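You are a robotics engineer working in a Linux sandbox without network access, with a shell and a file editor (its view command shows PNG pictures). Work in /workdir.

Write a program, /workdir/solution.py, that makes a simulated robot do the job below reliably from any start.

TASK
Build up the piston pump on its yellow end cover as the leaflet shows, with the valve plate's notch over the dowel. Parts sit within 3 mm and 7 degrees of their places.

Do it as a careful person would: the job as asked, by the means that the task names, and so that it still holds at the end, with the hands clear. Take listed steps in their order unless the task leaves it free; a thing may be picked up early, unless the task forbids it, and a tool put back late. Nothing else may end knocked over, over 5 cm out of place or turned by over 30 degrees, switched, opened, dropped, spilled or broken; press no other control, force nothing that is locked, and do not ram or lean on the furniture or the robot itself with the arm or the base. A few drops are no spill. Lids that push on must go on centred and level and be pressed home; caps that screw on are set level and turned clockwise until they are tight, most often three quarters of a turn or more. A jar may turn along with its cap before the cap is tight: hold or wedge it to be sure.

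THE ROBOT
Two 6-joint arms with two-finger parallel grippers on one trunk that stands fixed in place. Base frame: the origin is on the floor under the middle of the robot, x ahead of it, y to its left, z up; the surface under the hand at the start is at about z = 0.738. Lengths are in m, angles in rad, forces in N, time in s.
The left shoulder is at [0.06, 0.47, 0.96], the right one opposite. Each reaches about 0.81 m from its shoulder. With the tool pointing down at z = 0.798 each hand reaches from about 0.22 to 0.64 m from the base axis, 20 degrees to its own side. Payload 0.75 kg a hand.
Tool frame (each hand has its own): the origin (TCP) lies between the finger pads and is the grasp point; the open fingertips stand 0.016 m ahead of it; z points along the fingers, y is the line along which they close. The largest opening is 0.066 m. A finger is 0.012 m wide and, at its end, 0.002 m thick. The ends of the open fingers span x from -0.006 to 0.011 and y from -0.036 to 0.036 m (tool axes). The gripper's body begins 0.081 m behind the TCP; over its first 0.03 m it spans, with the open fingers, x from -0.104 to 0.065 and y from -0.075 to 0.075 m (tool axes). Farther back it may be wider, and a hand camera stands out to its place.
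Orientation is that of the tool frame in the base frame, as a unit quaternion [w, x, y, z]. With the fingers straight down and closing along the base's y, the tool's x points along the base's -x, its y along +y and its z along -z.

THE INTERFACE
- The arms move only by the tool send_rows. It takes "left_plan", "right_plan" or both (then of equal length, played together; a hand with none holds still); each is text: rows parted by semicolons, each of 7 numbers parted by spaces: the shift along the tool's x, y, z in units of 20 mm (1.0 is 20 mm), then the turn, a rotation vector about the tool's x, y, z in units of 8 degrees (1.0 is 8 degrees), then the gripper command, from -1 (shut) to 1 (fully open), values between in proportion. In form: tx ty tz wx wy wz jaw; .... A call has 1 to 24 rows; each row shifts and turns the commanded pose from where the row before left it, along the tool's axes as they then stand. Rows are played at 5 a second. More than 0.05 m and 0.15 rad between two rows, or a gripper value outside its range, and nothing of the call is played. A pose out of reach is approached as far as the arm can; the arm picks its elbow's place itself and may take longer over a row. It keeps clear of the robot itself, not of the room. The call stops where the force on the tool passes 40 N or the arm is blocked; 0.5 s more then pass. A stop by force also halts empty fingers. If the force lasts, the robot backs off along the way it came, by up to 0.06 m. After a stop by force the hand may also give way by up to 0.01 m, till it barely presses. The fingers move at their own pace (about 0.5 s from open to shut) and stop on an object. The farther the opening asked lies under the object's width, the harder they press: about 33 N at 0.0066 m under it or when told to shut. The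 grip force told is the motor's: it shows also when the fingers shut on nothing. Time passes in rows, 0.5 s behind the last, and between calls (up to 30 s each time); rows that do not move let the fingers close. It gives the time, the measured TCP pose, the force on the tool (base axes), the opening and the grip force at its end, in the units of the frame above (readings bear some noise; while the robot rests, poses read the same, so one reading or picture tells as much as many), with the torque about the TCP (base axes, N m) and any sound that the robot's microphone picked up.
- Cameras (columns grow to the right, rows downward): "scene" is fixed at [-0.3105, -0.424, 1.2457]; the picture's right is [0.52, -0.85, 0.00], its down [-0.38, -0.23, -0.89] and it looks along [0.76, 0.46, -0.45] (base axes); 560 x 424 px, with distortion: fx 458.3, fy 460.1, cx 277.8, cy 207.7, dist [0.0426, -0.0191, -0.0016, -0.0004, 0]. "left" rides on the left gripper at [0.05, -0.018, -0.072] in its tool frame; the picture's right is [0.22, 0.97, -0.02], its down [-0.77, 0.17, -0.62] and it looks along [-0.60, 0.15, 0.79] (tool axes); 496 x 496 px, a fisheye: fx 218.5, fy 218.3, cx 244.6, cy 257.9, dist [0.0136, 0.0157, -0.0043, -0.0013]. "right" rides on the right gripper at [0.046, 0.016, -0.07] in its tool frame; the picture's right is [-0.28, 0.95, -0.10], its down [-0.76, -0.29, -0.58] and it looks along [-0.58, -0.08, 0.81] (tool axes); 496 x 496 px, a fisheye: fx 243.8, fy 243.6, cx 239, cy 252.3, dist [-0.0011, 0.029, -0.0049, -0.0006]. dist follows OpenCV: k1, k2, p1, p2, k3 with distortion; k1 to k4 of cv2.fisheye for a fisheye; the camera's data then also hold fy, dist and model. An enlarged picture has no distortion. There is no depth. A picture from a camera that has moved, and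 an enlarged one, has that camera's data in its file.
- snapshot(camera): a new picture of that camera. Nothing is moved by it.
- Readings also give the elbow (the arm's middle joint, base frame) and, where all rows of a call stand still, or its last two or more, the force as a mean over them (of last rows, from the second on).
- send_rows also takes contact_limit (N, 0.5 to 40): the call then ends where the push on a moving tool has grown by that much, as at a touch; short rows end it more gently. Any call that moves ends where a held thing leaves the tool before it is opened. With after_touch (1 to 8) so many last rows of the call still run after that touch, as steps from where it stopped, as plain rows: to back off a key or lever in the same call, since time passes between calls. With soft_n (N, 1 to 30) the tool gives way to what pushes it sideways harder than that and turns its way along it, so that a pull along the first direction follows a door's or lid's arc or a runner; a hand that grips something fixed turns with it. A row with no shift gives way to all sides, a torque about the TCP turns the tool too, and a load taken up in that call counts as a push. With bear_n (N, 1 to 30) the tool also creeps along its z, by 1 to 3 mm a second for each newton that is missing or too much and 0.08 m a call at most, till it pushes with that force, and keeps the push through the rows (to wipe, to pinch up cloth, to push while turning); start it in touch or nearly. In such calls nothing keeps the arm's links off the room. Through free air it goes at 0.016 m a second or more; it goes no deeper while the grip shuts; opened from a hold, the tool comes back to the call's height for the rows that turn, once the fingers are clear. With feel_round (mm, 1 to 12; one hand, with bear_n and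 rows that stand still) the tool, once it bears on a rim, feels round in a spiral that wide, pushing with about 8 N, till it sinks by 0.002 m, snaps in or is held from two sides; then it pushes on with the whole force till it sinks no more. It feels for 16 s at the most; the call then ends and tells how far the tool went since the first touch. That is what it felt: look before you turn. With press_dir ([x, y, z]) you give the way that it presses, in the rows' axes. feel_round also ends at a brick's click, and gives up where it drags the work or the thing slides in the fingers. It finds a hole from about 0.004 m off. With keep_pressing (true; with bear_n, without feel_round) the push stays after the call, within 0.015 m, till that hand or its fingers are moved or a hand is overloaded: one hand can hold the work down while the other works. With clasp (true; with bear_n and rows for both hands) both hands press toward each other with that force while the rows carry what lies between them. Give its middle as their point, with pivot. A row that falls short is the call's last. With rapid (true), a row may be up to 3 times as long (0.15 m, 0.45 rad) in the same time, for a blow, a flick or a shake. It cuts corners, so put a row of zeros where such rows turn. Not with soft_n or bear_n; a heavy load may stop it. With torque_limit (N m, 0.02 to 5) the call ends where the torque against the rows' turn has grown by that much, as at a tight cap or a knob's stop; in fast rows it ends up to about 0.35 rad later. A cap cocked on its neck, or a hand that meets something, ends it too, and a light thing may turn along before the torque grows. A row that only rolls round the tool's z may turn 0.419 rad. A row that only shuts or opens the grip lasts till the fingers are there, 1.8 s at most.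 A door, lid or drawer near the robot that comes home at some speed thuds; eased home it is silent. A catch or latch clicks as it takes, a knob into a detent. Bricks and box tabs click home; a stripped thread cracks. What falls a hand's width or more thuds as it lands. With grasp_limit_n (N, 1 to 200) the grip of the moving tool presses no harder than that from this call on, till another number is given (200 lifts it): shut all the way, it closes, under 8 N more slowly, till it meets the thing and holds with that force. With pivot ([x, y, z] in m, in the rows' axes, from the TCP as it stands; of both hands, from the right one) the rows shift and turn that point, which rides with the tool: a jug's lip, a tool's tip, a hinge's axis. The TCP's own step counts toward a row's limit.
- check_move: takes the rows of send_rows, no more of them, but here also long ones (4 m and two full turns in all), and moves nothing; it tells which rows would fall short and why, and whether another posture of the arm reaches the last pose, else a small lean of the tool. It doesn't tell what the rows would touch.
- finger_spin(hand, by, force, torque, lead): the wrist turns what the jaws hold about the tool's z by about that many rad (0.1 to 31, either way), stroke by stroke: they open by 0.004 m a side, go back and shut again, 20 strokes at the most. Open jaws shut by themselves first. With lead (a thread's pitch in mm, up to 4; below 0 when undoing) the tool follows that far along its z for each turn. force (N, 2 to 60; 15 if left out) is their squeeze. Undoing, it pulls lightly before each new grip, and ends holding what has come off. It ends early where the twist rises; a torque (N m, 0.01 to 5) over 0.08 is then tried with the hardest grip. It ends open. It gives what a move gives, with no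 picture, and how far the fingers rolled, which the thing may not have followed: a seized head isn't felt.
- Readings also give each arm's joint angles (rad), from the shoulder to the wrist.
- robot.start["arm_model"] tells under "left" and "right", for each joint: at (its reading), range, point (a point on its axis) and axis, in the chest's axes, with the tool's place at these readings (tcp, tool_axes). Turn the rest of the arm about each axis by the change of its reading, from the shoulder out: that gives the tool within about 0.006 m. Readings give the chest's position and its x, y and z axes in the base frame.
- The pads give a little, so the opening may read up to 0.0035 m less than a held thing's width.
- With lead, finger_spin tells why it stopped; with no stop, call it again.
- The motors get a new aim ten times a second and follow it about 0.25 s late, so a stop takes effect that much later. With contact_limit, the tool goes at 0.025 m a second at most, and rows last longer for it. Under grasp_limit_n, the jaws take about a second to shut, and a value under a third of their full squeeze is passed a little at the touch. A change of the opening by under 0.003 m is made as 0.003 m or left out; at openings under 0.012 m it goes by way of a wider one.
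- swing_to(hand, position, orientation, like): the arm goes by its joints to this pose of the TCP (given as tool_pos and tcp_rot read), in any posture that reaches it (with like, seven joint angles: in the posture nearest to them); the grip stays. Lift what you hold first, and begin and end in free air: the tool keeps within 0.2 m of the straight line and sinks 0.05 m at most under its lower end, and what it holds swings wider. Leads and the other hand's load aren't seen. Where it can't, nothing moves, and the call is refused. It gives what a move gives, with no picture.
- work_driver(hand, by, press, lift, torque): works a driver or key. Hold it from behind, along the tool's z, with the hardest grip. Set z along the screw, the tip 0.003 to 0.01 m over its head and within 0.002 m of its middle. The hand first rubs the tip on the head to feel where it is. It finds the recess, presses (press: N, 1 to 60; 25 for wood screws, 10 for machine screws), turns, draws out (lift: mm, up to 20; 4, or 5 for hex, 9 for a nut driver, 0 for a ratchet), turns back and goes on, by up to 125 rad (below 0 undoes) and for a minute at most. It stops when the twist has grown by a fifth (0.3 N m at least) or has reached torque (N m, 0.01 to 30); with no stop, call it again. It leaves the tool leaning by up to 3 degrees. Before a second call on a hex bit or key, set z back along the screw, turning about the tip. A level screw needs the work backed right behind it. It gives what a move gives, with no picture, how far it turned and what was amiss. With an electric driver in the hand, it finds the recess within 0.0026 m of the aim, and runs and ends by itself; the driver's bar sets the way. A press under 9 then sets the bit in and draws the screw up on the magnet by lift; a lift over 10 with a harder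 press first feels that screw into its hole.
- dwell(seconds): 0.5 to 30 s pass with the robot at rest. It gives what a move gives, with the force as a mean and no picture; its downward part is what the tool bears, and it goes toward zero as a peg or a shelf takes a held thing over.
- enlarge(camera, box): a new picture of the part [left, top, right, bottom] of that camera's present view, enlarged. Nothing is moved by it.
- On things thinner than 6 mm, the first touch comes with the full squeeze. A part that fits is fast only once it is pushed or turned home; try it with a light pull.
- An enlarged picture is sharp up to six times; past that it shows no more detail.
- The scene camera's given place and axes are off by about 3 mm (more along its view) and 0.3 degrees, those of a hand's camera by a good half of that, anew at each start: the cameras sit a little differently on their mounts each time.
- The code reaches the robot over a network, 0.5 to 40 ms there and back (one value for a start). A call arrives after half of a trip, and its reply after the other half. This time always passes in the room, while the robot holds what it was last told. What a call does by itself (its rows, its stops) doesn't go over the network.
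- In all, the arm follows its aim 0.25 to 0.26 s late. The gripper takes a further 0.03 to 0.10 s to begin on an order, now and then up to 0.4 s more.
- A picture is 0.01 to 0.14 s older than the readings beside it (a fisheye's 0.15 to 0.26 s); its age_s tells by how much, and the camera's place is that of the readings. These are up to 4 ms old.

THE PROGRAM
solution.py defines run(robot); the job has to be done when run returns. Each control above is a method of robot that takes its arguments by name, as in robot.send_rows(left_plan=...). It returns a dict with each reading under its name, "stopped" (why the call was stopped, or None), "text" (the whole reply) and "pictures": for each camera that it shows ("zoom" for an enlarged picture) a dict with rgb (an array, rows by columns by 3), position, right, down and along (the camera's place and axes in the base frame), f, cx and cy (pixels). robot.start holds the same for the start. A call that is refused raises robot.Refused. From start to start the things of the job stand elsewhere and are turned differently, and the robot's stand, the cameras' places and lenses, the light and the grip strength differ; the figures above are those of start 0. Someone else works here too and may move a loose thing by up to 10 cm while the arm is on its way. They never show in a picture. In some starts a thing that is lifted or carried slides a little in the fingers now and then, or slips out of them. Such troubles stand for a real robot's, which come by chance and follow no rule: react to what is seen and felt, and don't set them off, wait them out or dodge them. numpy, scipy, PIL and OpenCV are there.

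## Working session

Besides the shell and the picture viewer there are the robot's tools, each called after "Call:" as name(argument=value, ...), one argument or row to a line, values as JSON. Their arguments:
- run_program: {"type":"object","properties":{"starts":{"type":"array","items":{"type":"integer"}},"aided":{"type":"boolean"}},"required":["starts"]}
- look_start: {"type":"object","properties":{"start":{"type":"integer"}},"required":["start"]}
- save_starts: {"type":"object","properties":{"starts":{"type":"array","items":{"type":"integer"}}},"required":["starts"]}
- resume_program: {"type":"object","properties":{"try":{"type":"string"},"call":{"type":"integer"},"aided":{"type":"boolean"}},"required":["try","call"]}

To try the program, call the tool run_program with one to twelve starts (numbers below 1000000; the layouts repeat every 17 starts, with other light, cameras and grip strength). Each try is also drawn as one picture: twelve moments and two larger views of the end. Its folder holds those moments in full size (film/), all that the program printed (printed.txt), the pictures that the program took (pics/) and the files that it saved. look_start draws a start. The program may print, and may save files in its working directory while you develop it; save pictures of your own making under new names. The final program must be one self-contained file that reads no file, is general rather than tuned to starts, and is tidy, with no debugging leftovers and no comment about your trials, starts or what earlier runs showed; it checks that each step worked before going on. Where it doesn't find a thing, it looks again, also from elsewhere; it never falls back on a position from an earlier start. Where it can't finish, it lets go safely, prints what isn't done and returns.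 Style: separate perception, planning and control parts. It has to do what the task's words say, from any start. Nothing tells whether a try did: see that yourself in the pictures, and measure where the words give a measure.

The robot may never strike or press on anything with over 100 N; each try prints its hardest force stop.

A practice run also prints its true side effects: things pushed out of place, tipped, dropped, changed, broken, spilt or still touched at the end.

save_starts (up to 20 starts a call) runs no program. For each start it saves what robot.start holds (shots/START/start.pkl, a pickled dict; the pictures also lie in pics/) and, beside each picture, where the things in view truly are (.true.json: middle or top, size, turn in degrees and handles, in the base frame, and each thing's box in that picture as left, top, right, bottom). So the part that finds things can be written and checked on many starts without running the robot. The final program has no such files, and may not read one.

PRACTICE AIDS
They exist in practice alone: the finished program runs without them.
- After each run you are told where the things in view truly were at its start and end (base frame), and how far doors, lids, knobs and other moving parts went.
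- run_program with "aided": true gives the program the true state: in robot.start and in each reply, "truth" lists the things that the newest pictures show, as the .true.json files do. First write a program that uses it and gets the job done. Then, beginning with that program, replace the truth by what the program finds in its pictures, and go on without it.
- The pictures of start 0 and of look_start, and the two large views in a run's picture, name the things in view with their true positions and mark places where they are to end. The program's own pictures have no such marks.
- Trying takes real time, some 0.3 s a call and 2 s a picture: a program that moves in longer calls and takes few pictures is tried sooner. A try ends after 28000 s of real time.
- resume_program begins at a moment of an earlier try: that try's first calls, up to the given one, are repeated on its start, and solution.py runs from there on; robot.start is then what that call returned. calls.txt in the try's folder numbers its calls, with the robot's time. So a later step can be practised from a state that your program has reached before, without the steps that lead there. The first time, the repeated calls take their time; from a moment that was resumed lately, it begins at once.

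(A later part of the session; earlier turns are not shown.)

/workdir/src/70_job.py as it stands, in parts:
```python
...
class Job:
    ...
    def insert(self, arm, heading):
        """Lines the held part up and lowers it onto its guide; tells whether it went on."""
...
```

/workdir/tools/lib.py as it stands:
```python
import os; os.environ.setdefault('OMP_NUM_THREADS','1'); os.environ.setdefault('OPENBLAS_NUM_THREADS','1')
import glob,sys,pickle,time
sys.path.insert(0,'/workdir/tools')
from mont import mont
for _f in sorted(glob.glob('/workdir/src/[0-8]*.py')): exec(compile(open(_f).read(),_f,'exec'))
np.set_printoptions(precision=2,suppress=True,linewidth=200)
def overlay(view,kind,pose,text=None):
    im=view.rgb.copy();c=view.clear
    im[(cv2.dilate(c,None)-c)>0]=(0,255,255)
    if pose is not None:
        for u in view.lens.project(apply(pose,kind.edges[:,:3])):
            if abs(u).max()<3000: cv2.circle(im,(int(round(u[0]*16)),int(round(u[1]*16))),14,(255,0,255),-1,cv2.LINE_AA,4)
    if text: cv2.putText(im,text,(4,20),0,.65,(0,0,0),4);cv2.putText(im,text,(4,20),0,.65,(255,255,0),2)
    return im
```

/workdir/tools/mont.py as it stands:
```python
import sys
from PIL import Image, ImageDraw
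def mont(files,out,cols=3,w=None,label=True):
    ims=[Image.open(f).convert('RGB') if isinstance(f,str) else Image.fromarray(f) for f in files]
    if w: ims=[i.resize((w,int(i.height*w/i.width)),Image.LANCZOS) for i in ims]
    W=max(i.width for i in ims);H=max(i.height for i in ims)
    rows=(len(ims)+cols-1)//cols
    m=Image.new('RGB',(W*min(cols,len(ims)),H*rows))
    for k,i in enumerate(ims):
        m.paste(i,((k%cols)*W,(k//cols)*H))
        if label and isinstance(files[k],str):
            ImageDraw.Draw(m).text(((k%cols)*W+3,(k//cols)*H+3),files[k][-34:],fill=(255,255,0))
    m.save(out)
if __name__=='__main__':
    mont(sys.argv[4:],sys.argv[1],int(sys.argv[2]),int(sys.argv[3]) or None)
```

```bash
cd /workdir && cat src/35_calibration.py src/50_planning.py dev/hooks.py dev/resume.py dev/x1.py
```

```text
# ------------------------------------------------------------------------------------------------
# Perception: where the hands truly are
# ------------------------------------------------------------------------------------------------

@dataclass(eq=False)
class Landmark:
    """An upright part for as long as it stands in one place."""

    state: np.ndarray   # x, y, z, yaw
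    level: float = None   # height of its top over the table, where that is known

    @property
    def pose(self):
        return upright(self.state[:3], self.state[3])


class Calibration:
    """Adjusts the arms' errors, the table's height and the landmarks to all sightings at once."""

    OFFSET, YIELD, MOUNT, BASE = (slice(6 * i, 6 * i + 6) for i in range(4))
    ARM_SPREAD = np.concatenate([np.array([1.2, 0.7, 0.7, 2.5, 2.5, 2.5]) * DEG,
                                 np.array([0.01, 0.1, 0.15, 0.6, 0.6, 0.6]) * DEG,
                                 [0.9 * MM] * 3, [0.2 * DEG] * 3, [3 * MM] * 3, [0.3 * DEG] * 3])
    CAMERA_NOISE = np.array([0.5 * MM] * 3 + [0.14 * DEG] * 3)
    USUAL_TABLE = 0.738
    ARMS = {"left": slice(0, 24), "right": slice(24, 48)}
    TABLE = 48

    def __init__(self, mounts):
        self.nominal_mounts = mounts
        self.errors = {hand: np.zeros(24) for hand in SIDE}
        self.table = self.USUAL_TABLE
        self.landmarks = []
        self.sightings = []

    def base(self, hand):
        shoulder = upright(CHAINS[hand].shoulder)
        return shoulder @ to_pose(self.errors[hand][self.BASE]) @ inverse(shoulder)

    def mount(self, hand):
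        return self.nominal_mounts[hand] @ to_pose(self.errors[hand][self.MOUNT])

    def _joint_errors(self, hand, joints, load):
        errors = self.errors[hand]
        return errors[self.OFFSET] + errors[self.YIELD] * CHAINS[hand].weight_torques(joints, load)

    def tool(self, stance):
        """The tool's true pose."""
        joints = stance.joints + self._joint_errors(stance.hand, stance.joints, stance.load)
        return self.base(stance.hand) @ CHAINS[stance.hand].forward(joints)

    def camera(self, stance):
        return self.tool(stance) @ self.mount(stance.hand)

    def joints(self, hand, tool, load=0.0):
        """The joint readings at which the tool truly has that pose."""
        joints = CHAINS[hand].solve(inverse(self.base(hand)) @ tool)
        return joints - self._joint_errors(hand, joints, load)

    def add(self, fit, landmark):
        if landmark not in self.landmarks:
            self.landmarks.append(landmark)
        noise = fit.weights @ adjoint(inverse(fit.pose)) * self.CAMERA_NOISE
        soften = np.linalg.inv(np.linalg.cholesky(np.eye(6) + noise @ noise.T))
        self.sightings.append((fit, soften, landmark))
        for _ in range(8):
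            if self._improve() < 1e-3:
                break

    def _camera_jacobian(self, stance, camera):
        chain = CHAINS[stance.hand]
        screws = chain.screws(stance.joints + self.errors[stance.hand][self.OFFSET])
        return np.hstack([screws, screws * chain.weight_torques(stance.joints, stance.load),
                          adjoint(camera), adjoint(upright(chain.shoulder))])

    def _improve(self):
        """One robust Gauss-Newton step; returns its size."""
        places = {mark: self.TABLE + 1 + 4 * i + np.arange(4) for i, mark in enumerate(self.landmarks)}
        spread = np.concatenate([self.ARM_SPREAD, self.ARM_SPREAD, [0.012],
                                 *[[0.05, 0.05, 0.02, 0.1]] * len(places)])
        normal = np.diag(spread**-2.0)
        gradient = normal @ np.concatenate([self.errors["left"], self.errors["right"],
                                            [self.table - self.USUAL_TABLE], np.zeros(4 * len(places))])

        def include(columns, jacobian, residual):
            weight = 1 / (1 + residual @ residual / 12)
            normal[np.ix_(columns, columns)] += weight * jacobian.T @ jacobian
            gradient[columns] += weight * jacobian.T @ residual

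        for mark, columns in places.items():
            if mark.level is not None:
                gap = mark.state[2:3] - self.table - mark.level
                include([self.TABLE, columns[2]], np.array([[-1, 1]]) / (0.4 * MM), gap / (0.4 * MM))
        cameras = {}
        for fit, soften, mark in self.sightings:
            key = fit.stance.joints.tobytes()
            if key not in cameras:
                camera = self.camera(fit.stance)
                cameras[key] = inverse(camera), self._camera_jacobian(fit.stance, camera)
            to_camera, camera_jacobian = cameras[key]
            pose = mark.pose
            own = np.zeros((6, 4))
            own[:3, :3], own[5, 3] = pose[:3, :3].T, 1
            jacobian = np.hstack([-adjoint(inverse(pose)) @ camera_jacobian, own])
            include(np.r_[self.ARMS[fit.stance.hand], places[mark]], soften @ fit.weights @ jacobian,
                    soften @ fit.residual(to_camera @ pose))
        step = -np.linalg.solve(normal, gradient)
        for hand, columns in self.ARMS.items():
            self.errors[hand] += step[columns]
        self.table += step[self.TABLE]
        for mark, columns in places.items():
            mark.state += step[columns]
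        return abs(step[:self.TABLE]).max()


# ------------------------------------------------------------------------------------------------
# Planning
# ------------------------------------------------------------------------------------------------

def box_points(x, y, z, spacing=12):
    """Points on the faces of a box whose limits are given in mm."""
    limits = np.array([x, y, z])
    ticks = [np.linspace(low, high, int((high - low) / spacing) + 2) for low, high in limits]
    points = np.array(list(itertools.product(*ticks)))
    return points[((points == limits[:, 0]) | (points == limits[:, 1])).any(1)] * MM


GRIPPER_BODY = np.vstack([box_points((-30, 30), (-75, 75), (-100, -70), 15),
                          box_points((-113, -57), (-23, 23), (-125, -95)),
                          box_points((40, 68), (-35, 35), (-92, -68), 20)])


ROBOT_BODY = [Solid(upright((0, 0, 0.838)), 0.3, half=(0.176, 0.7)),
              *(Solid(upright((*chain.shoulder[:2], top)), top - 0.8, radius)
                for chain in CHAINS.values() for top, radius in ((0.877, 0.141), (1.1, 0.11)))]


def hand_points(opening):
    """Points on the surface of the hand, in the tool frame."""
    backs = np.array([0, 2, 4, 7, 10, 14, 18, 24, 30, 38, 46, 56, 66, 76]) * MM
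    sections = np.array([finger_section(back, opening, side) for back in backs for side in (-1, 1)])
    between = [share * sections + (1 - share) * sections[:, [1, 0, 3, 2]] for share in (1, 2 / 3)]
    return np.vstack([np.reshape(between, (-1, 3)), GRIPPER_BODY])


def clearance(tool, points, solids):
    """The room left round points of the tool frame; less of it counts far from the fingertips."""
    placed = apply(tool, points)
    doubt = 0.03 * norm(points - FINGER_END * UP, axis=1)
    return min((solid.distances(placed) - doubt).min() for solid in solids)


def near(solids, position, distance=0.2):
    return [solid for solid in solids if solid.distances(position[None])[0] < distance]


def shortfall(margin, comfortable):
    """A cost that grows as a margin shrinks, and is endless once the margin is used up."""
    margin = np.asarray(margin) / comfortable
    return np.inf if margin.min() < 0 else float((np.maximum(1 - margin, 0)**2).sum())


def grip_pose(top, depth, heading, lean):
    """The tool pose whose fingers end on an upright part's axis, that deep under its top."""
    rotation = tool_rotation(heading, lean)
    corners = finger_section(0.0, 0.0, 1)[:2] @ rotation.T
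    share = np.clip(0.5 - 0.7 * lean, 0.1, 0.9)
    pad = (1 - share) * corners[0] + share * corners[1]
    return make_pose(rotation, top - [pad[0], pad[1], corners[:, 2].min() + depth])


@dataclass
class Station:
    """A place where the fingers close or open on a part, and what they need there."""

    top: np.ndarray       # the middle of the part's top
    depth: float
    opening: float
    rise: float           # the hand comes and goes straight over this height
    solids: list


@dataclass
class Plan:
    hand: str
    lean: float
    pick_heading: float
    place_heading: float
    cost: float


class Planner:
    """Chooses grips and paths."""

    LOWER = np.array([-2.6, -1.7, 0.5, -2.6, 0.25, -2.97])
    UPPER = np.array([2.6, 1.18, 2.95, 2.6, 2.12, 2.97])
    COMFORT = np.array([[0.2, 0.1, 0.8, 0.5, 0.25, 0.12], [0.2, 0.1, 0.3, 0.5, 0.25, 0.12]])
    SPINS = np.arange(5, 360, 10) * DEG
    LEANS = np.array([0, 10, 20, 27, 33, 39, 44, 49]) * DEG
    LONGEST_SPAN = 0.597
    OPEN_HAND = hand_points(FULL_OPENING)

    def __init__(self, calibration):
        self.calibration = calibration

    def strain(self, hand, tool):
        """A cost for nearing the joints' limits or the robot's own body."""
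        joints = self.calibration.joints(hand, tool)
        cost = shortfall([joints - self.LOWER, self.UPPER - joints], self.COMFORT)
        if np.isfinite(cost) and tool[0, 3] < 0.4:
            points = apply(CHAINS[hand].forward(joints), self.OPEN_HAND)
            cost += shortfall(min(part.distances(points).min() for part in ROBOT_BODY) - 8 * MM, 0.015)
        return cost

    def station_cost(self, hand, station, heading, lean):
        tool = grip_pose(station.top, station.depth, heading, lean)
        cost = self.strain(hand, shifted(tool, station.rise * UP))
        if np.isfinite(cost):
            cost += self.strain(hand, tool)
        if np.isfinite(cost):
            room = clearance(tool, hand_points(station.opening), station.solids)
            cost += 3 * shortfall(room + 1.5 * MM, 9 * MM)
        return cost

    def plans(self, pick, place, hands=tuple(SIDE), turn=0.0, symmetry=0, liked_lean=30 * DEG):
        """Ways to take a part from one station to another, best first.

        With a symmetry, the part has to turn by that angle or by one that comes to the same.
        """
        found = []
        for hand, lean in itertools.product(hands, self.LEANS):
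            chain = CHAINS[hand]
            ends = [(self.station_cost(hand, place, chain.bearing(place.top) + spin, lean), spin)
                    for spin in self.SPINS]
            starts = {}
            for end_cost, end_spin in ends:
                if not np.isfinite(end_cost):
                    continue
                heading = chain.bearing(place.top) + end_spin
                spins = self.SPINS if not symmetry else (
                    heading - turn - chain.bearing(pick.top) + np.arange(symmetry) * TURN / symmetry) % TURN
                for spin in spins:
                    start = chain.bearing(pick.top) + spin
                    if spin not in starts:
                        starts[spin] = self.station_cost(hand, pick, start, lean)
                    cost = (starts[spin] + end_cost + 0.15 * abs(spin - end_spin)
                            + 0.1 * abs(wrap(end_spin)) + 5 * (lean - liked_lean)**2)
                    if np.isfinite(cost):
                        found.append(Plan(hand, lean, start, heading, cost))
        for plan in sorted(found, key=lambda plan: plan.cost)[:60]:
            start = grip_pose(pick.top + pick.rise * UP, pick.depth, plan.pick_heading, plan.lean)
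            end = grip_pose(place.top + place.rise * UP, place.depth, plan.place_heading, plan.lean)
            if all(np.isfinite(self.strain(plan.hand, tool)) for tool in self.sweep(plan.hand, start, end)):
                yield plan

    def viewpoint(self, hand, eye, solids, spin=0.35, lean=35 * DEG):
        """A tool pose that puts the camera at the eye, as near that spin and lean as may be."""
        offset = self.calibration.mount(hand)[:3, 3]
        bearing, points = CHAINS[hand].bearing(eye), hand_points(FULL_OPENING)
        options = itertools.product(np.arange(0, 0.2, 0.02), [spin % TURN, *self.SPINS], [lean, *self.LEANS])
        for back, turn, slant in sorted(options, key=lambda o: 12 * o[0] + abs(o[1] - spin % TURN)
                                        + 2.5 * abs(o[2] - lean)):
            rotation = tool_rotation(bearing + turn, slant)
            tool = make_pose(rotation, eye - back * direction(bearing) - rotation @ offset)
            if self.strain(hand, tool) < 0.6 and clearance(tool, points, solids) > 0.02:
                return tool
        return None

    def within_reach(self, hand, tool):
        """The pose, drawn toward the shoulder as far as the arm's length calls for."""
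        bearing, distance, height = CHAINS[hand].wrist(tool)
        excess = distance - np.sqrt(self.LONGEST_SPAN**2 - height**2)
        return shifted(tool, -max(excess, 0) * direction(bearing))

    @staticmethod
    def sweep(hand, start, end):
        """Poses that swing the wrist round the shoulder and keep what the hand holds upright."""
        chain = CHAINS[hand]
        ends, slants = [], []
        for tool in (start, end):
            wrist = chain.wrist(tool)
            roll = chain.side * chain.solve(tool)[5]
            spin = np.pi - roll + wrap(heading_of(tool) - wrist[0] - np.pi + roll)
            ends.append(np.append(wrist, spin))
            slants.append(make_pose(rot_z(-heading_of(tool)) @ tool[:3, :3]))
        change, slant = ends[1] - ends[0], to_motion(inverse(slants[0]) @ slants[1])
        length = norm(change * [0.6, 1, 1, 0.25]) + 0.25 * norm(slant)
        poses = []
        for share in np.linspace(0, 1, int(length / 0.02) + 2):
            bearing, distance, height, spin = ends[0] + share * change
            rotation = rot_z(bearing + spin) @ (slants[0] @ to_pose(share * slant))[:3, :3]
            wrist = chain.shoulder + distance * direction(bearing) + height * UP
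            poses.append(make_pose(rotation, wrist + chain.HAND * rotation[:, 2]))
        return poses

    def route(self, hand, start, end, points, solids):
        """Legs from start to end: up, across as low as is safe, and down."""
        best_room, legs = -np.inf, None
        if level_distance(start, end) > 0.06:
            solids = [*solids, *ROBOT_BODY, Solid(upright((self.calibration.table + 0.05) * UP), 0.2, 2.0)]
        for cruise in min(start[2, 3], end[2, 3]) + np.arange(0, 0.3, 0.015):
            first, last = (self.within_reach(hand, shifted(tool, (cruise - tool[2, 3]) * UP))
                           if cruise > tool[2, 3] + 3 * MM else tool for tool in (start, end))
            across = self.sweep(hand, first, last)
            wanted = min(0.018, 0.005 + 0.002 * len(across))
            room = np.inf
            for tool in across:
                room = min(room, clearance(tool, points, solids))
                if room <= best_room:
                    break
            if room > best_room:
                best_room = room
                legs = [leg for leg in (straight(start, first), across, straight(last, end)) if leg]
            if room > wanted:
                break
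        return legs


def straight(start, end):
    """Poses on the straight way between two poses; none if they are the same."""
    motion = to_motion(inverse(start) @ end)
    if norm(motion) < 1e-9:
        return []
    return [start @ to_pose(share * motion) for share in np.linspace(0, 1, int(norm(motion[:3]) / 0.01) + 2)]


# ---- development hooks ----
import pickle, time, traceback, functools, copy
cv2.setNumThreads(1)
np.set_printoptions(precision=2, suppress=True, linewidth=220)
PICS=[];LOG=[];CALL=[0];TRUTH=[];NOW=[0.];JOB=[None];T0=time.time()
class _Robot:
    def __init__(s,r): s._r=r;s.start=r.start;s.Refused=r.Refused;s.note(r.start)
    def note(s,rep):
        for t in rep.get('truth',[]) or []:
            TRUTH[:]=[o for o in TRUTH if not(o['name']==t['name'] and ('piston' not in t['name'] or 'block' in t['name'] or norm(np.subtract(o['centre'],t['centre']))<.005))]+[t]
    def __getattr__(s,n):
        def f(**k):
            rep=getattr(s._r,n)(**k);CALL[0]+=1;s.note(rep);NOW[0]=rep.get('time',NOW[0])
            for c,p in (rep.get('pictures') or {}).items(): p['call']=CALL[0];p['cam']=c;PICS.append(CALL[0])
            if rep.get('stopped') or 'ound' in rep.get('text','').replace('round',''): say('REPLY',rep.get('stopped'),[l for l in rep['text'].split('\n') if 'ound' in l])
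            return rep
        return f
TRACE=open('trace.txt','w')
def say(*a): print('%4d %6.1f'%(CALL[0],NOW[0]),*a,flush=True,file=TRACE)
def wrapm(cls,name,after=None,before=None):
    old=getattr(cls,name)
    def f(*a,**k):
        if before: before(*a,**k)
        r=old(*a,**k)
        if after: after(r,*a,**k)
        return r
    setattr(cls,name,f)
def _v(r,v,p,st,mount,op,plane):
    v.pic={k:x for k,x in p.items() if k!='rgb'};v.op=op
    LOG.append(dict(t='view',pic=v.pic,hand=st.hand,joints=st.joints,load=st.load,mount=mount,op=op,plane=plane,cam=JOB[0].calibration.camera(st),table=JOB[0].calibration.table))
wrapm(View,'__init__',_v)
wrapm(Job,'__init__',before=lambda j,r:JOB.__setitem__(0,j))
_locate=locate
def locate(view,kind,guess,reach,yaws,lifts=(0.,),tilt=.5*DEG):
    f=_locate(view,kind,guess,reach,yaws,lifts,tilt)
    LOG.append(dict(t='fit',pic=view.pic,kind=kind.name,guess=guess,reach=reach,yaws=yaws,lifts=lifts,tilt=tilt,clear=cv2.imencode('.png',view.clear)[1],pose=f and f.pose,q=f and f.quality,cam=JOB[0].calibration.camera(view.stance)))
    if f: d=to_motion(inverse(guess)@f.pose);say('  fit',view.stance.hand[0],kind.name,'q%.2f'%f.quality,d[:3]/MM,d[3:]/DEG)
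    else: say('  fit',kind.name,None)
    return f
wrapm(Arm,'_send',lambda r,a,*x:LOG.append(dict(t='send',call=CALL[0],hand=a.hand,aim=a.aim,joints=a.joints,tool=a.tool,op=a.opening,terms=a.slack.terms.copy(),load=a.load,ft=a._ft)))
wrapm(Arm,'_read',lambda r,a,rep:setattr(a,'_ft',np.r_[rep[a.hand+'_ft_force'],rep[a.hand+'_ft_torque']]))
wrapm(Arm,'_drive',lambda r,a,path,ways,*x:LOG[-1].update(ways=ways,n=len(path)))
wrapm(Arm,'_best_shift',lambda r,a,*x:setattr(a,'_b',r))
def _st(r,a,g,p,*x,**k):
    LOG[-1].update(miss=a.miss(g,p),turn=to_motion(inverse(g)@a.tool)[3:],b=a._b);say('    step',a.miss(g,p)/MM,LOG[-1]['turn']/DEG,LOG[-1]['ways'][:3],a._b[0]/MM,'%.2f'%(norm(a._b[2][3:])/DEG))
wrapm(Arm,'step',_st)
wrapm(Arm,'follow',lambda r,a,P,*x,**k:say('    follow',P[-1][:3,3]/MM,(a.tool[:3,3]-P[-1][:3,3])/MM))
wrapm(Arm,'set_opening',lambda r,a,o,*x,**k:say('    open %.1f -> %.1f'%(o/MM,a.opening/MM)))
wrapm(Job,'pick',before=lambda j,t,p,*x,**k:say('PICK',t.kind.name,t.top/MM,p.hand,'lean %.0f head %.0f -> %.0f cost %.2f'%(p.lean/DEG,wrap(p.pick_heading)/DEG,wrap(p.place_heading)/DEG,p.cost),'real %.0f cpu %.0f'%(time.time()-T0,time.process_time())))
wrapm(Bench,'record',lambda r,b,t,f,*x,**k:say('  rec',t.kind.name,t.top/MM,'%.1f'%(yaw_of(t.pose)/DEG),'dz %.1f'%((b.pose_of(f)[2,3]-t.top[2])/MM)))
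wrapm(Bench,'observe_held',lambda r,b,a:say('  HELD',a.held.kind.name,r,to_motion(a.hold@inverse(a._h))[3:]/DEG,(a.hold-a._h)[:3,3]/MM,'tilt %.1f'%(tilt_of(a.tool@a.hold)/DEG),'M %.2f'%norm(a._ft[3:5])),lambda b,a:setattr(a,'_h',a.hold))
wrapm(Job,'insert',lambda r,j,a,*x:say('INSERT',a.held.kind.name,r))
wrapm(Failed,'__init__',lambda r,e,*x:say('TROUBLE',*x))
class _P(pickle.Pickler):
    def persistent_id(s,o):
        if isinstance(o,_Robot): return 'ROBOT'
        if isinstance(o,Kind) or (isinstance(o,type) and globals().get(o.__name__) is o): return [k for k,v in globals().items() if v is o][0]
class _U(pickle.Unpickler):
    def persistent_load(s,n): return globals()[n]
def _ck(j,k): say('CHECKPOINT',k.name);_P(open('ck_%d.pkl'%CALL[0],'wb'),1).dump(j)
wrapm(Job,'fit',before=_ck)
_run=run
def run(robot):
    try: _run(_Robot(robot))
    except BaseException: print(traceback.format_exc()[-300:]);say(traceback.format_exc())
    finally:
        c=JOB[0].calibration
        say('END real %.0f cpu %.0f'%(time.time()-T0,time.process_time()))
        pickle.dump(dict(log=LOG,piccalls=PICS,truth=TRUTH,errors=c.errors,table=c.table,mounts=c.nominal_mounts,things=[(t.kind.name,t.pose,t.fitted) for t in JOB[0].bench.things]),open('log.pkl','wb'))
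def _load(robot):
    global ROBOT
    import base64,zlib,io
    ROBOT=robot;job=JOB[0]=_U(io.BytesIO(zlib.decompress(base64.b64decode(CK)))).load();CALL[0]=CKCALL
    return job
def _run(robot):
    job=_load(robot)
    job.assemble()
def _run(robot):
    job=_load(robot);b=job.bench
    def ins(arm,*a): 
        arm.settle();b.observe_held(arm);arm.snapshot();say('X lifted')
        if arm.held.kind is THRUST: raise SystemExit
        return Job.insert(job,arm,*a)
    job.insert=ins;globals()['_P']=type('P',(),dict(__init__=lambda *a:None,dump=lambda *a:None))
    for kind in (RETAINER,THRUST):
        for i in range(8):
            try: job.fit(kind);break
            except Failed as e:
                if 'tight' not in str(e): raise
```

Call:
resume_program(
  try="018_start1",
  call=440,
)

```text
start 1: the program ran to its end; ended at 693 s after 111 calls; force stops 0; side effects: us pump swash is still touched; picture: runs/033_start1/film.png
truly, at the start (base frame, m): valve plate middle [0.353, 0.166, 0.769], turned -117.0 degrees; cylinder barrel middle [0.399, 0.404, 0.769], turned -154.0 degrees; barrel spring middle [0.319, -0.126, 0.753], turned 77.0 degrees; ball guide middle [0.537, 0.054, 0.755], turned -9.0 degrees; retainer plate middle [0.359, 0.078, 0.767], turned 94.0 degrees; drive shaft middle [0.488, -0.4, 0.816], turned 135.0 degrees; thrust plate middle [0.346, 0.254, 0.77], turned 71.0 degrees; pump piston middle [0.361, -0.173, 0.774], turned 40.0 degrees; pump piston middle [0.352, -0.249, 0.774], turned -156.0 degrees; pump piston middle [0.323, -0.227, 0.774], turned -110.0 degrees; pump piston middle [0.331, -0.489, 0.774], turned 5.0 degrees; pump piston middle [0.556, -0.164, 0.774], turned 115.0 degrees; pump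 piston middle [0.502, -0.221, 0.774], turned -159.0 degrees; pump piston middle [0.561, -0.34, 0.774], turned 98.0 degrees; pump end cover middle [0.453, -0.089, 0.766], turned -130.0 degrees; parts board middle [0.4, 0.169, 0.757], turned -86.0 degrees
truly, at the end (base frame, m): valve plate middle [0.452, -0.089, 0.783], turned -130.0 degrees; cylinder barrel middle [0.453, -0.089, 0.809], turned 145.0 degrees; ball guide middle [0.454, -0.09, 0.851], turned -2.0 degrees; retainer plate middle [0.453, -0.09, 0.853], turned 94.0 degrees; drive shaft middle [0.453, -0.09, 0.822], turned 172.0 degrees; thrust plate middle [0.348, 0.254, 0.796], turned 71.0 degrees; pump piston middle [0.361, -0.173, 0.774], turned 40.0 degrees; pump piston middle [0.352, -0.249, 0.774], turned -156.0 degrees; pump piston middle [0.323, -0.227, 0.774], turned -110.0 degrees; pump piston middle [0.331, -0.489, 0.774], turned 5.0 degrees; pump piston middle [0.556, -0.164, 0.774], turned 115.0 degrees; pump piston middle [0.502, -0.221, 0.774], turned -159.0 degrees; pump piston middle [0.561, -0.34, 0.774], turned 98.0 degrees; parts board middle [0.398, 0.168, 0.757], turned -86.0 degrees; piston block middle [0.463, -0.336, 0.762], turned -91.0 degrees; pump end cover middle [0.453, -0.089, 0.766], turned -130.0 degrees
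", line 1790, in <genexpr>
    if not any(self.insert(arm, plan.place_heading) for _ in range(3)):
               ~~~~~~~~~~~^^^^^^^^^^^^^^^^^^^^^^^^^
  File "solution.py", line 1918, in ins
    if arm.held.kind is THRUST: raise SystemExit
                                ^^^^^^^^^^^^^^^^
SystemExit
```

```bash
cd /workdir && cat tools/t.sh tools/pics.py tools/fits.py; tools/t.sh 'HELD|PICK|TROUBLE|INSERT| X |rec' | head -50
```

```text
#!/bin/bash
# t.sh PATTERN [run prefix] [width]
grep -hE "$1" /workdir/runs/${2:-$(ls /workdir/runs | tail -1 | cut -c1-3)*}/trace.txt | sed 's/\(\.[0-9]\)[0-9]* /\1 /g; s/\(\.[0-9]\)[0-9]*\]/\1]/g; s/  */ /g; s/\[ /[/g; s/ \]/]/g' | cut -c1-${3:-130}
# pics.py RUN:call,call RUN:lo-hi ... [w=400] -> v/a.png
from fits import *
ims=[];w=400;cols=4
for a in sys.argv[1:]:
    if a.startswith('w='): w=int(a[2:]);continue
    if a.startswith('c='): cols=int(a[2:]);continue
    run,cs=a.split(':');d=load(run)
    for c in cs.split(','):
        lo,hi=(c.split('-')*2)[:2]
        for k in d['piccalls']:
            if int(lo)<=k<=int(hi):
                im=pic(d,dict(call=k))['rgb'].copy();cv2.putText(im,'%s %d'%(run,k),(4,16),0,.5,(255,255,0));ims.append(im)
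print(len(ims));mont(ims[:20],'/workdir/v/a.png',cols,w)
from lib import *
from PIL import Image
KINDS={k.name:k for k in list(globals().values()) if isinstance(k,Kind)}
def load(run):
    run=glob.glob(f'/workdir/runs/{run}')[0];d=pickle.load(open(run+'/log.pkl','rb'));d['run']=run;return d
def pic(d,p):
    if 'files' not in d:
        F=sorted((f for f in glob.glob(d['run']+'/pics/*.png') if '/000_' not in f),key=lambda f:int(f.split('/')[-1].split('_')[0]))
        C=d.get('piccalls') or [x['pic']['call'] for x in d['log'] if x['t']=='view'];d['files']=dict(zip(C[::-1],F[::-1]))
    return dict(p,rgb=np.array(Image.open(d['files'][p['call']]).convert('RGB')))
def view(d,e):
    v=[x for x in d['log'] if x['t']=='view' and x['pic']['call']==e['pic']['call']][0]
    V=View(pic(d,v['pic']),Stance(v['hand'],v['joints'],v['load']),v['mount'],v['op'],v.get('plane',inverse(v['cam'])@upright(v['table']*UP)))
    if 'clear' in e: V.clear=cv2.imdecode(e['clear'],0)
    return V
if __name__=='__main__':
    ims=[]
    for run in sys.argv[1].split(','):
        d=load(run);sel=sys.argv[2]
        for e in d['log']:
            if e['t']=='fit' and eval(sel,dict(c=e['pic']['call'],q=e['q'] or 0,k=e['kind'],tilt=e['tilt']/DEG)):
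                ims.append(overlay(view(d,e),KINDS[e['kind']],e['pose'],'%s %d %s %.2f'%(run.split('start')[-1],e['pic']['call'],e['kind'],e['q'] or 0)))
    print(len(ims));mont(ims[:20],'/workdir/v/a.png',4 if len(ims)<=12 else 5,400 if len(ims)<=12 else 330)
 440 0.0 PICK retainer plate [356.1 79.4 770.9] right lean 27 head 70 -> 69 cost 0.5 real 370 cpu 1
 446 546.4 rec retainer plate [355.3 78.8 770.1] -9.0 dz -0.2
 450 549.4 rec retainer plate [355.3 78.6 770.0] -8.7 dz -0.0
 460 563.5 HELD retainer plate True [-5.5 0.1 -1.9] [0.0 0.1 -1.0] tilt 0.2 M 0.67
 462 569.0 HELD retainer plate True [-0.5 0.4 -0.0] [-0.1 -0.0 0.2] tilt 0.9 M 0.51
 464 574.4 HELD retainer plate True [-0.5 -0.8 -0.4] [-0.1 -0.1 0.4] tilt 1.1 M 0.74
 466 579.8 HELD retainer plate True [-0.2 0.5 0.1] [-0.1 0.1 0.1] tilt 1.8 M 0.53
 468 583.1 TROUBLE the retainer plate sits tight on its spigot
 468 583.1 PICK retainer plate [355.3 78.6 770.0] right lean 27 head 70 -> 69 cost 0.7 real 436 cpu 3
 472 587.0 rec retainer plate [355.0 77.4 770.5] -8.4 dz 0.3
 475 588.9 rec retainer plate [355.4 77.4 770.3] -8.3 dz -0.0
 485 603.3 HELD retainer plate True [-2.3 -1.2 -0.2] [0.0 0.3 -1.1] tilt 4.5 M 0.19
 487 608.7 HELD retainer plate True [1.5 1.5 0.8] [-0. 0.1 -0.6] tilt 7.7 M 0.31
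 491 613.8 HELD retainer plate True [-0.3 -0.5 -0.6] [0. -0.1 0.1] tilt 7.5 M 0.10
 492 613.8 X lifted
 497 620.5 HELD retainer plate True [0.5 1.6 0.6] [-0.1 0.1 -0.1] tilt 2.1 M 0.12
 498 620.5 rec end cover [449.7 -87.6 779.6] -129.8 dz 0.4
 499 620.5 rec drive shaft [451.9 -88.6 887.0] 34.9 dz 0.5
 500 620.5 rec cylinder barrel [451.0 -87.6 830.8] -60.3 dz 0.3
 504 624.1 HELD retainer plate True [-0.5 -1.1 -0.5] [0.0 -0.1 0.1] tilt 1.5 M 0.05
 515 637.9 INSERT retainer plate True
 522 644.7 rec end cover [449.8 -87.6 779.7] -129.8 dz 0.2
 523 644.7 rec retainer plate [450.5 -89.5 858.1] -8.9 dz -0.0
 523 644.7 PICK thrust plate [344.4 253.5 774.7] left lean 44 head -72 -> -70 cost 1.0 real 510 cpu 4
 531 669.2 rec thrust plate [342.8 253.1 774.2] -0.0 dz -0.3
 534 671.1 rec thrust plate [342.8 253.3 774.3] -0.0 dz -0.1
 545 687.0 HELD thrust plate True [0.2 0.2 0.2] [0.7 0.4 0.3] tilt 6.3 M 0.29
 550 692.5 HELD thrust plate True [0.0 0.0 0.0] [-0. -0. -0.0] tilt 6.2 M 0.07
 551 692.5 X lifted
 551 692.5 Traceback (most recent call last):
```

View /workdir/runs/033_start1/film.png

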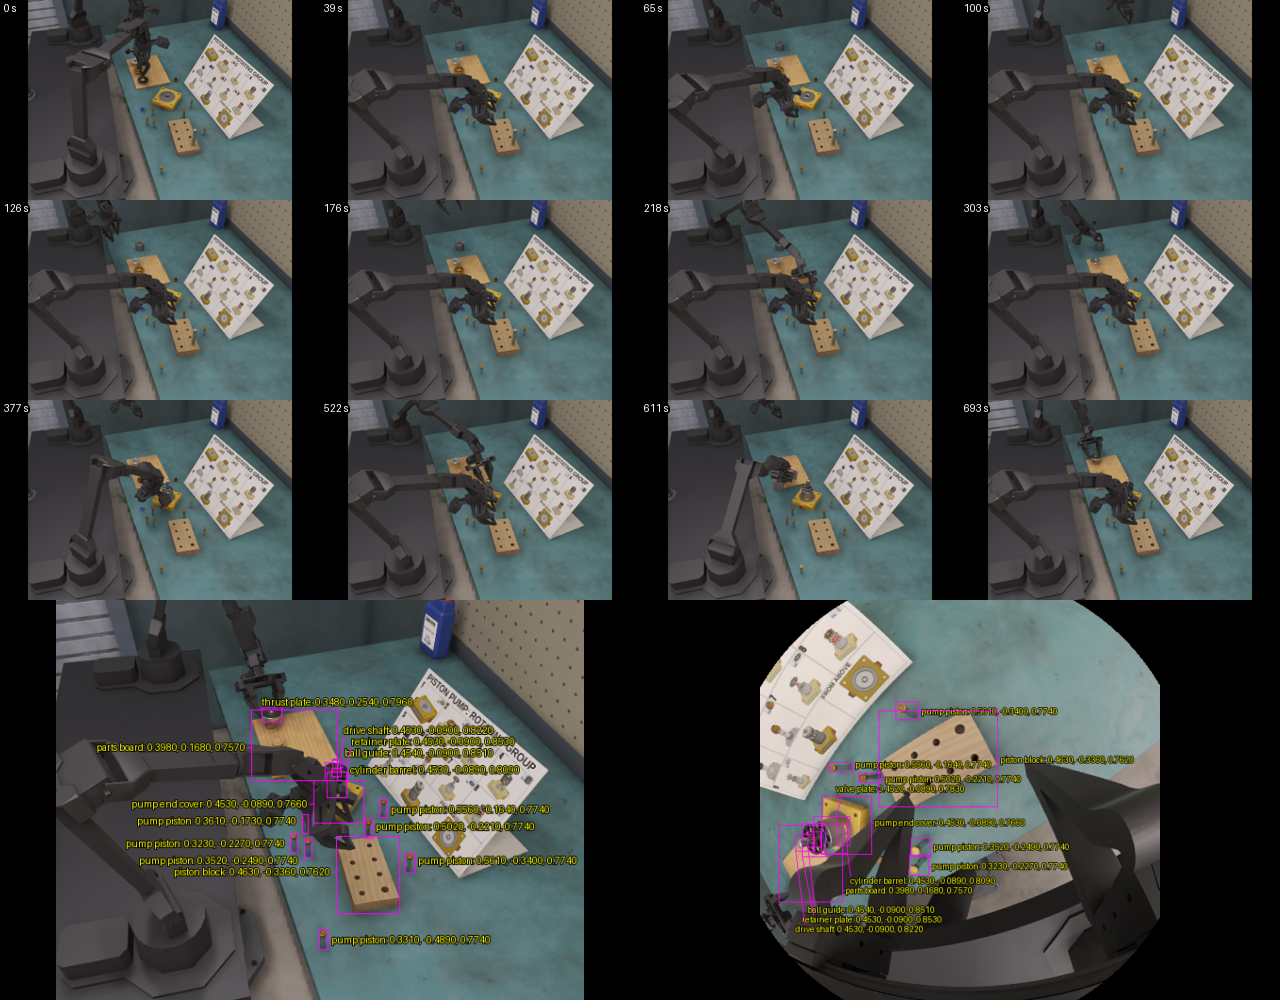

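```bash
cd /workdir && ls runs/018_start10/ck_* && tools/t.sh '.' 018_start10 | tail -62 | head -56; python3 -c "
import sys; sys.path.insert(0,'tools')
print(open('tools/lib.py').read())"
```

```text
runs/018_start10/ck_182.pkl
runs/018_start10/ck_231.pkl
runs/018_start10/ck_285.pkl
runs/018_start10/ck_343.pkl
runs/018_start10/ck_398.pkl
runs/018_start10/ck_448.pkl
runs/018_start10/ck_492.pkl
 507 568.1 step [-0.0 -0.0 -0.4] [0.0 -0.0 -0.0] [0. 1. 1.] [0.0 -0.0 -3.5] 0.14
 508 570.5 open 12.0 -> 13.9
 509 571.4 open 0.0 -> 13.4
 510 573.1 step [0.8 0.4 -3.0] [0.3 -0.7 0.1] [-1. 0. -1.] [6.8 0.7 12.5] 1.03
 511 575.0 step [-0.8 4.8 -2.2] [0.2 -0.1 -0.3] [1. -1. 1.] [2.4 0.1 21.3] 1.78
 512 577.0 step [-2.6 4.9 -6.2] [0.5 -0.3 -0.4] [-1. -1. 1.] [1.5 -4.0 8.4] 0.35
 513 579.3 step [-4.0 4.3 -4.9] [0.6 -0.5 -0.7] [-1. -1. 0.] [-0.1 0.0 9.1] 0.16
 514 580.7 follow [607.1 -283.4 874.5] [0.6 3.0 -2.1]
 515 583.6 follow [444.8 -102.6 959.8] [0.3 0.7 1.5]
 517 584.3 fit r piston q1.0 [-0.1 -0.2 1.1] [-0.2 0.0 -0.]
 517 584.3 HELD piston True [-0.1 -0.2 -0.0] [0.3 0.1 -1.1]
 518 584.3 fit r end cover q1.0 [0.6 0.8 0.1] [0.1 -0.0 -0.0]
 518 584.3 rec end cover [469.4 -58.2 771.5] -72.8 dz 0.1
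 519 584.3 fit r retainer plate q0.9 [0.1 -1.4 -0.4] [0.7 -0.2 -0.1]
 519 584.3 rec retainer plate [469.1 -60.8 849.8] 18.4 dz -0.4
 520 586.2 follow [459.1 -49.2 954.6] [0.7 -1.7 1.1]
 522 587.0 fit r piston q0.9 [0.1 0.1 -0.1] [-0.2 0.0 0.]
 522 587.0 HELD piston True [-0.1 -0.1 -0.0] [0.0 -0.0 0.2]
 523 588.1 step [0.2 0.7 1.0] [-0.4 0.0 0.0] [-1. 1. 1.] [-5.0 -0.4 -8.8] 1.62
 524 589.6 step [-0.1 0.0 0.6] [-0.5 0.0 0.0] [-1. 1. 1.] [-0.2 -0.7 -12.8] 0.43
 525 591.0 step [1.2 0.2 -0.1] [-0.4 0.1 0.1] [-1. 1. 1.] [0.2 -0.0 -10.2] 0.50
 526 592.1 step [0.8 0.3 -0.6] [-0.5 0.0 0.2] [1. 1. 1.] [-3.7 2.7 -4.9] 0.80
 527 593.0 step [1.4 -0.0 0.0] [-0.6 0.1 0.3] [1. 1. 1.] [-0.1 0.0 -3.1] 0.61
 528 593.9 step [-0.4 -0.6 -0.6] [-0.6 -0.0 0.2] [1. 0. 1.] [-0.9 -0. -2.1] 0.72
 529 594.9 step [-0.2 -0.7 -0.6] [-0.6 -0.1 0.3] [0. 1. 0.] [0.6 -0.2 -1.9] 0.70
 530 596.4 step [0.8 1.5 0.1] [-0.3 -0.6 0.3] [1. 0. -1.] [3.8 5.0 19.9] 1.27
 531 597.5 step [-0.9 -0.5 1.] [-0.3 -1.0 0.4] [0. 0. 1.] [-3.2 -3.9 1.8] 0.90
 532 598.6 step [0.1 -0.4 1.6] [-0.5 -0.6 0.4] [0. 0. 1.] [-0.4 0.1 -7.4] 0.89
 533 599.8 step [-0.5 -0.1 0.4] [-0.6 -0.5 0.6] [1. 0. 1.] [-0.5 0.1 -5.7] 0.88
 534 600.7 step [-0.3 0.1 1.2] [-0.6 -0.2 0.6] [0. 0. 1.] [-0.0 -0.3 -3.9] 0.91
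 535 601.6 step [-0.0 0.4 0.1] [-0.7 -0.0 0.6] [0. 0. 1.] [-0.2 -0.2 -5.1] 0.96
 536 602.9 step [-0.3 0.2 0.8] [-0.7 0.1 0.6] [0. 1. 1.] [-0.0 0.0 -4.0] 0.99
 537 604.1 step [-0.3 -0.0 0.4] [-0.7 -0.1 0.6] [0. 1. 0.] [0.3 0.3 -1.7] 0.99
 537 604.1 INSERT piston True
 538 605.4 open 23.0 -> 23.5
 539 606.7 follow [456.7 -48.9 924.2] [0.9 -0.1 -1.8]
 540 608.0 follow [425.8 -85.8 913.4] [-2.0 3.5 -0.2]
 541 610.1 open 66.0 -> 65.9
 543 610.8 fit r end cover q0.8 [-0.3 -0.1 -0.0] [0.0 0.0 0.0]
 543 610.8 rec end cover [469.1 -58.0 771.4] -72.8 dz -0.0
 544 610.8 fit r piston q0.1 [-3.1 0.7 1.4] [0.0 0.0 0.]
 544 610.8 TROUBLE piston
 544 610.8 Traceback (most recent call last):
 File "solution.py", line 1867, in run
 try: _run(_Robot(robot))
 ~~~~^^^^^^^^^^^^^^^
 File "solution.py", line 1799, in run
 job.assemble()
 ~~~~~~~~~~~~^^
 File "solution.py", line 1780, in assemble
 self.fit(kind)
 ~~~~~~~~^^^^^^
 File "solution.py", line 1827, in f
 r=old(*a,**k)
 File "solution.py", line 1765, in fit
 self.verify(arm, thing, plan.place_heading)
import os; os.environ.setdefault('OMP_NUM_THREADS','1'); os.environ.setdefault('OPENBLAS_NUM_THREADS','1')
import glob,sys,pickle,time
sys.path.insert(0,'/workdir/tools')
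from mont import mont
for _f in sorted(glob.glob('/workdir/src/[0-8]*.py')): exec(compile(open(_f).read(),_f,'exec'))
np.set_printoptions(precision=2,suppress=True,linewidth=200)
def overlay(view,kind,pose,text=None):
    im=view.rgb.copy();c=view.clear
    im[(cv2.dilate(c,None)-c)>0]=(0,255,255)
    if pose is not None:
        for u in view.lens.project(apply(pose,kind.edges[:,:3])):
            if abs(u).max()<3000: cv2.circle(im,(int(round(u[0]*16)),int(round(u[1]*16))),14,(255,0,255),-1,cv2.LINE_AA,4)
    if text: cv2.putText(im,text,(4,20),0,.65,(0,0,0),4);cv2.putText(im,text,(4,20),0,.65,(255,255,0),2)
    return im
```

```bash
cd /workdir && tools/t.sh 'rec (cyl|drive|ret|ball|end)' 018_start10 | tail -14; python3 tools/pics.py 018_start10:492,519,522,543,544 w=400 c=3
```

```text
 402 439.7 rec ball guide [490.5 321.7 762.6] -0.0 dz -0.8
 406 442.5 rec ball guide [490.4 321.9 762.9] -0.0 dz 0.2
 424 465.4 rec end cover [468.7 -57.7 771.2] -72.8 dz 0.1
 425 465.4 rec drive shaft [468.8 -58.9 878.6] 32.2 dz -0.2
 447 490.9 rec end cover [468.7 -58.0 771.1] -72.8 dz -0.0
 451 494.6 rec retainer plate [398.8 199.4 762.7] -14.9 dz 0.2
 454 496.5 rec retainer plate [398.7 199.4 762.9] -15.0 dz 0.1
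 469 514.0 rec end cover [468.7 -57.5 771.5] -72.9 dz 0.1
 470 514.0 rec drive shaft [468.6 -59.2 878.9] 32.2 dz -0.1
 491 536.2 rec end cover [468.7 -57.9 771.5] -72.8 dz -0.0
 492 536.2 rec retainer plate [468.6 -59.4 849.8] 18.5 dz -0.2
 518 584.3 rec end cover [469.4 -58.2 771.5] -72.8 dz 0.1
 519 584.3 rec retainer plate [469.1 -60.8 849.8] 18.4 dz -0.4
 543 610.8 rec end cover [469.1 -58.0 771.4] -72.8 dz -0.0
5
```

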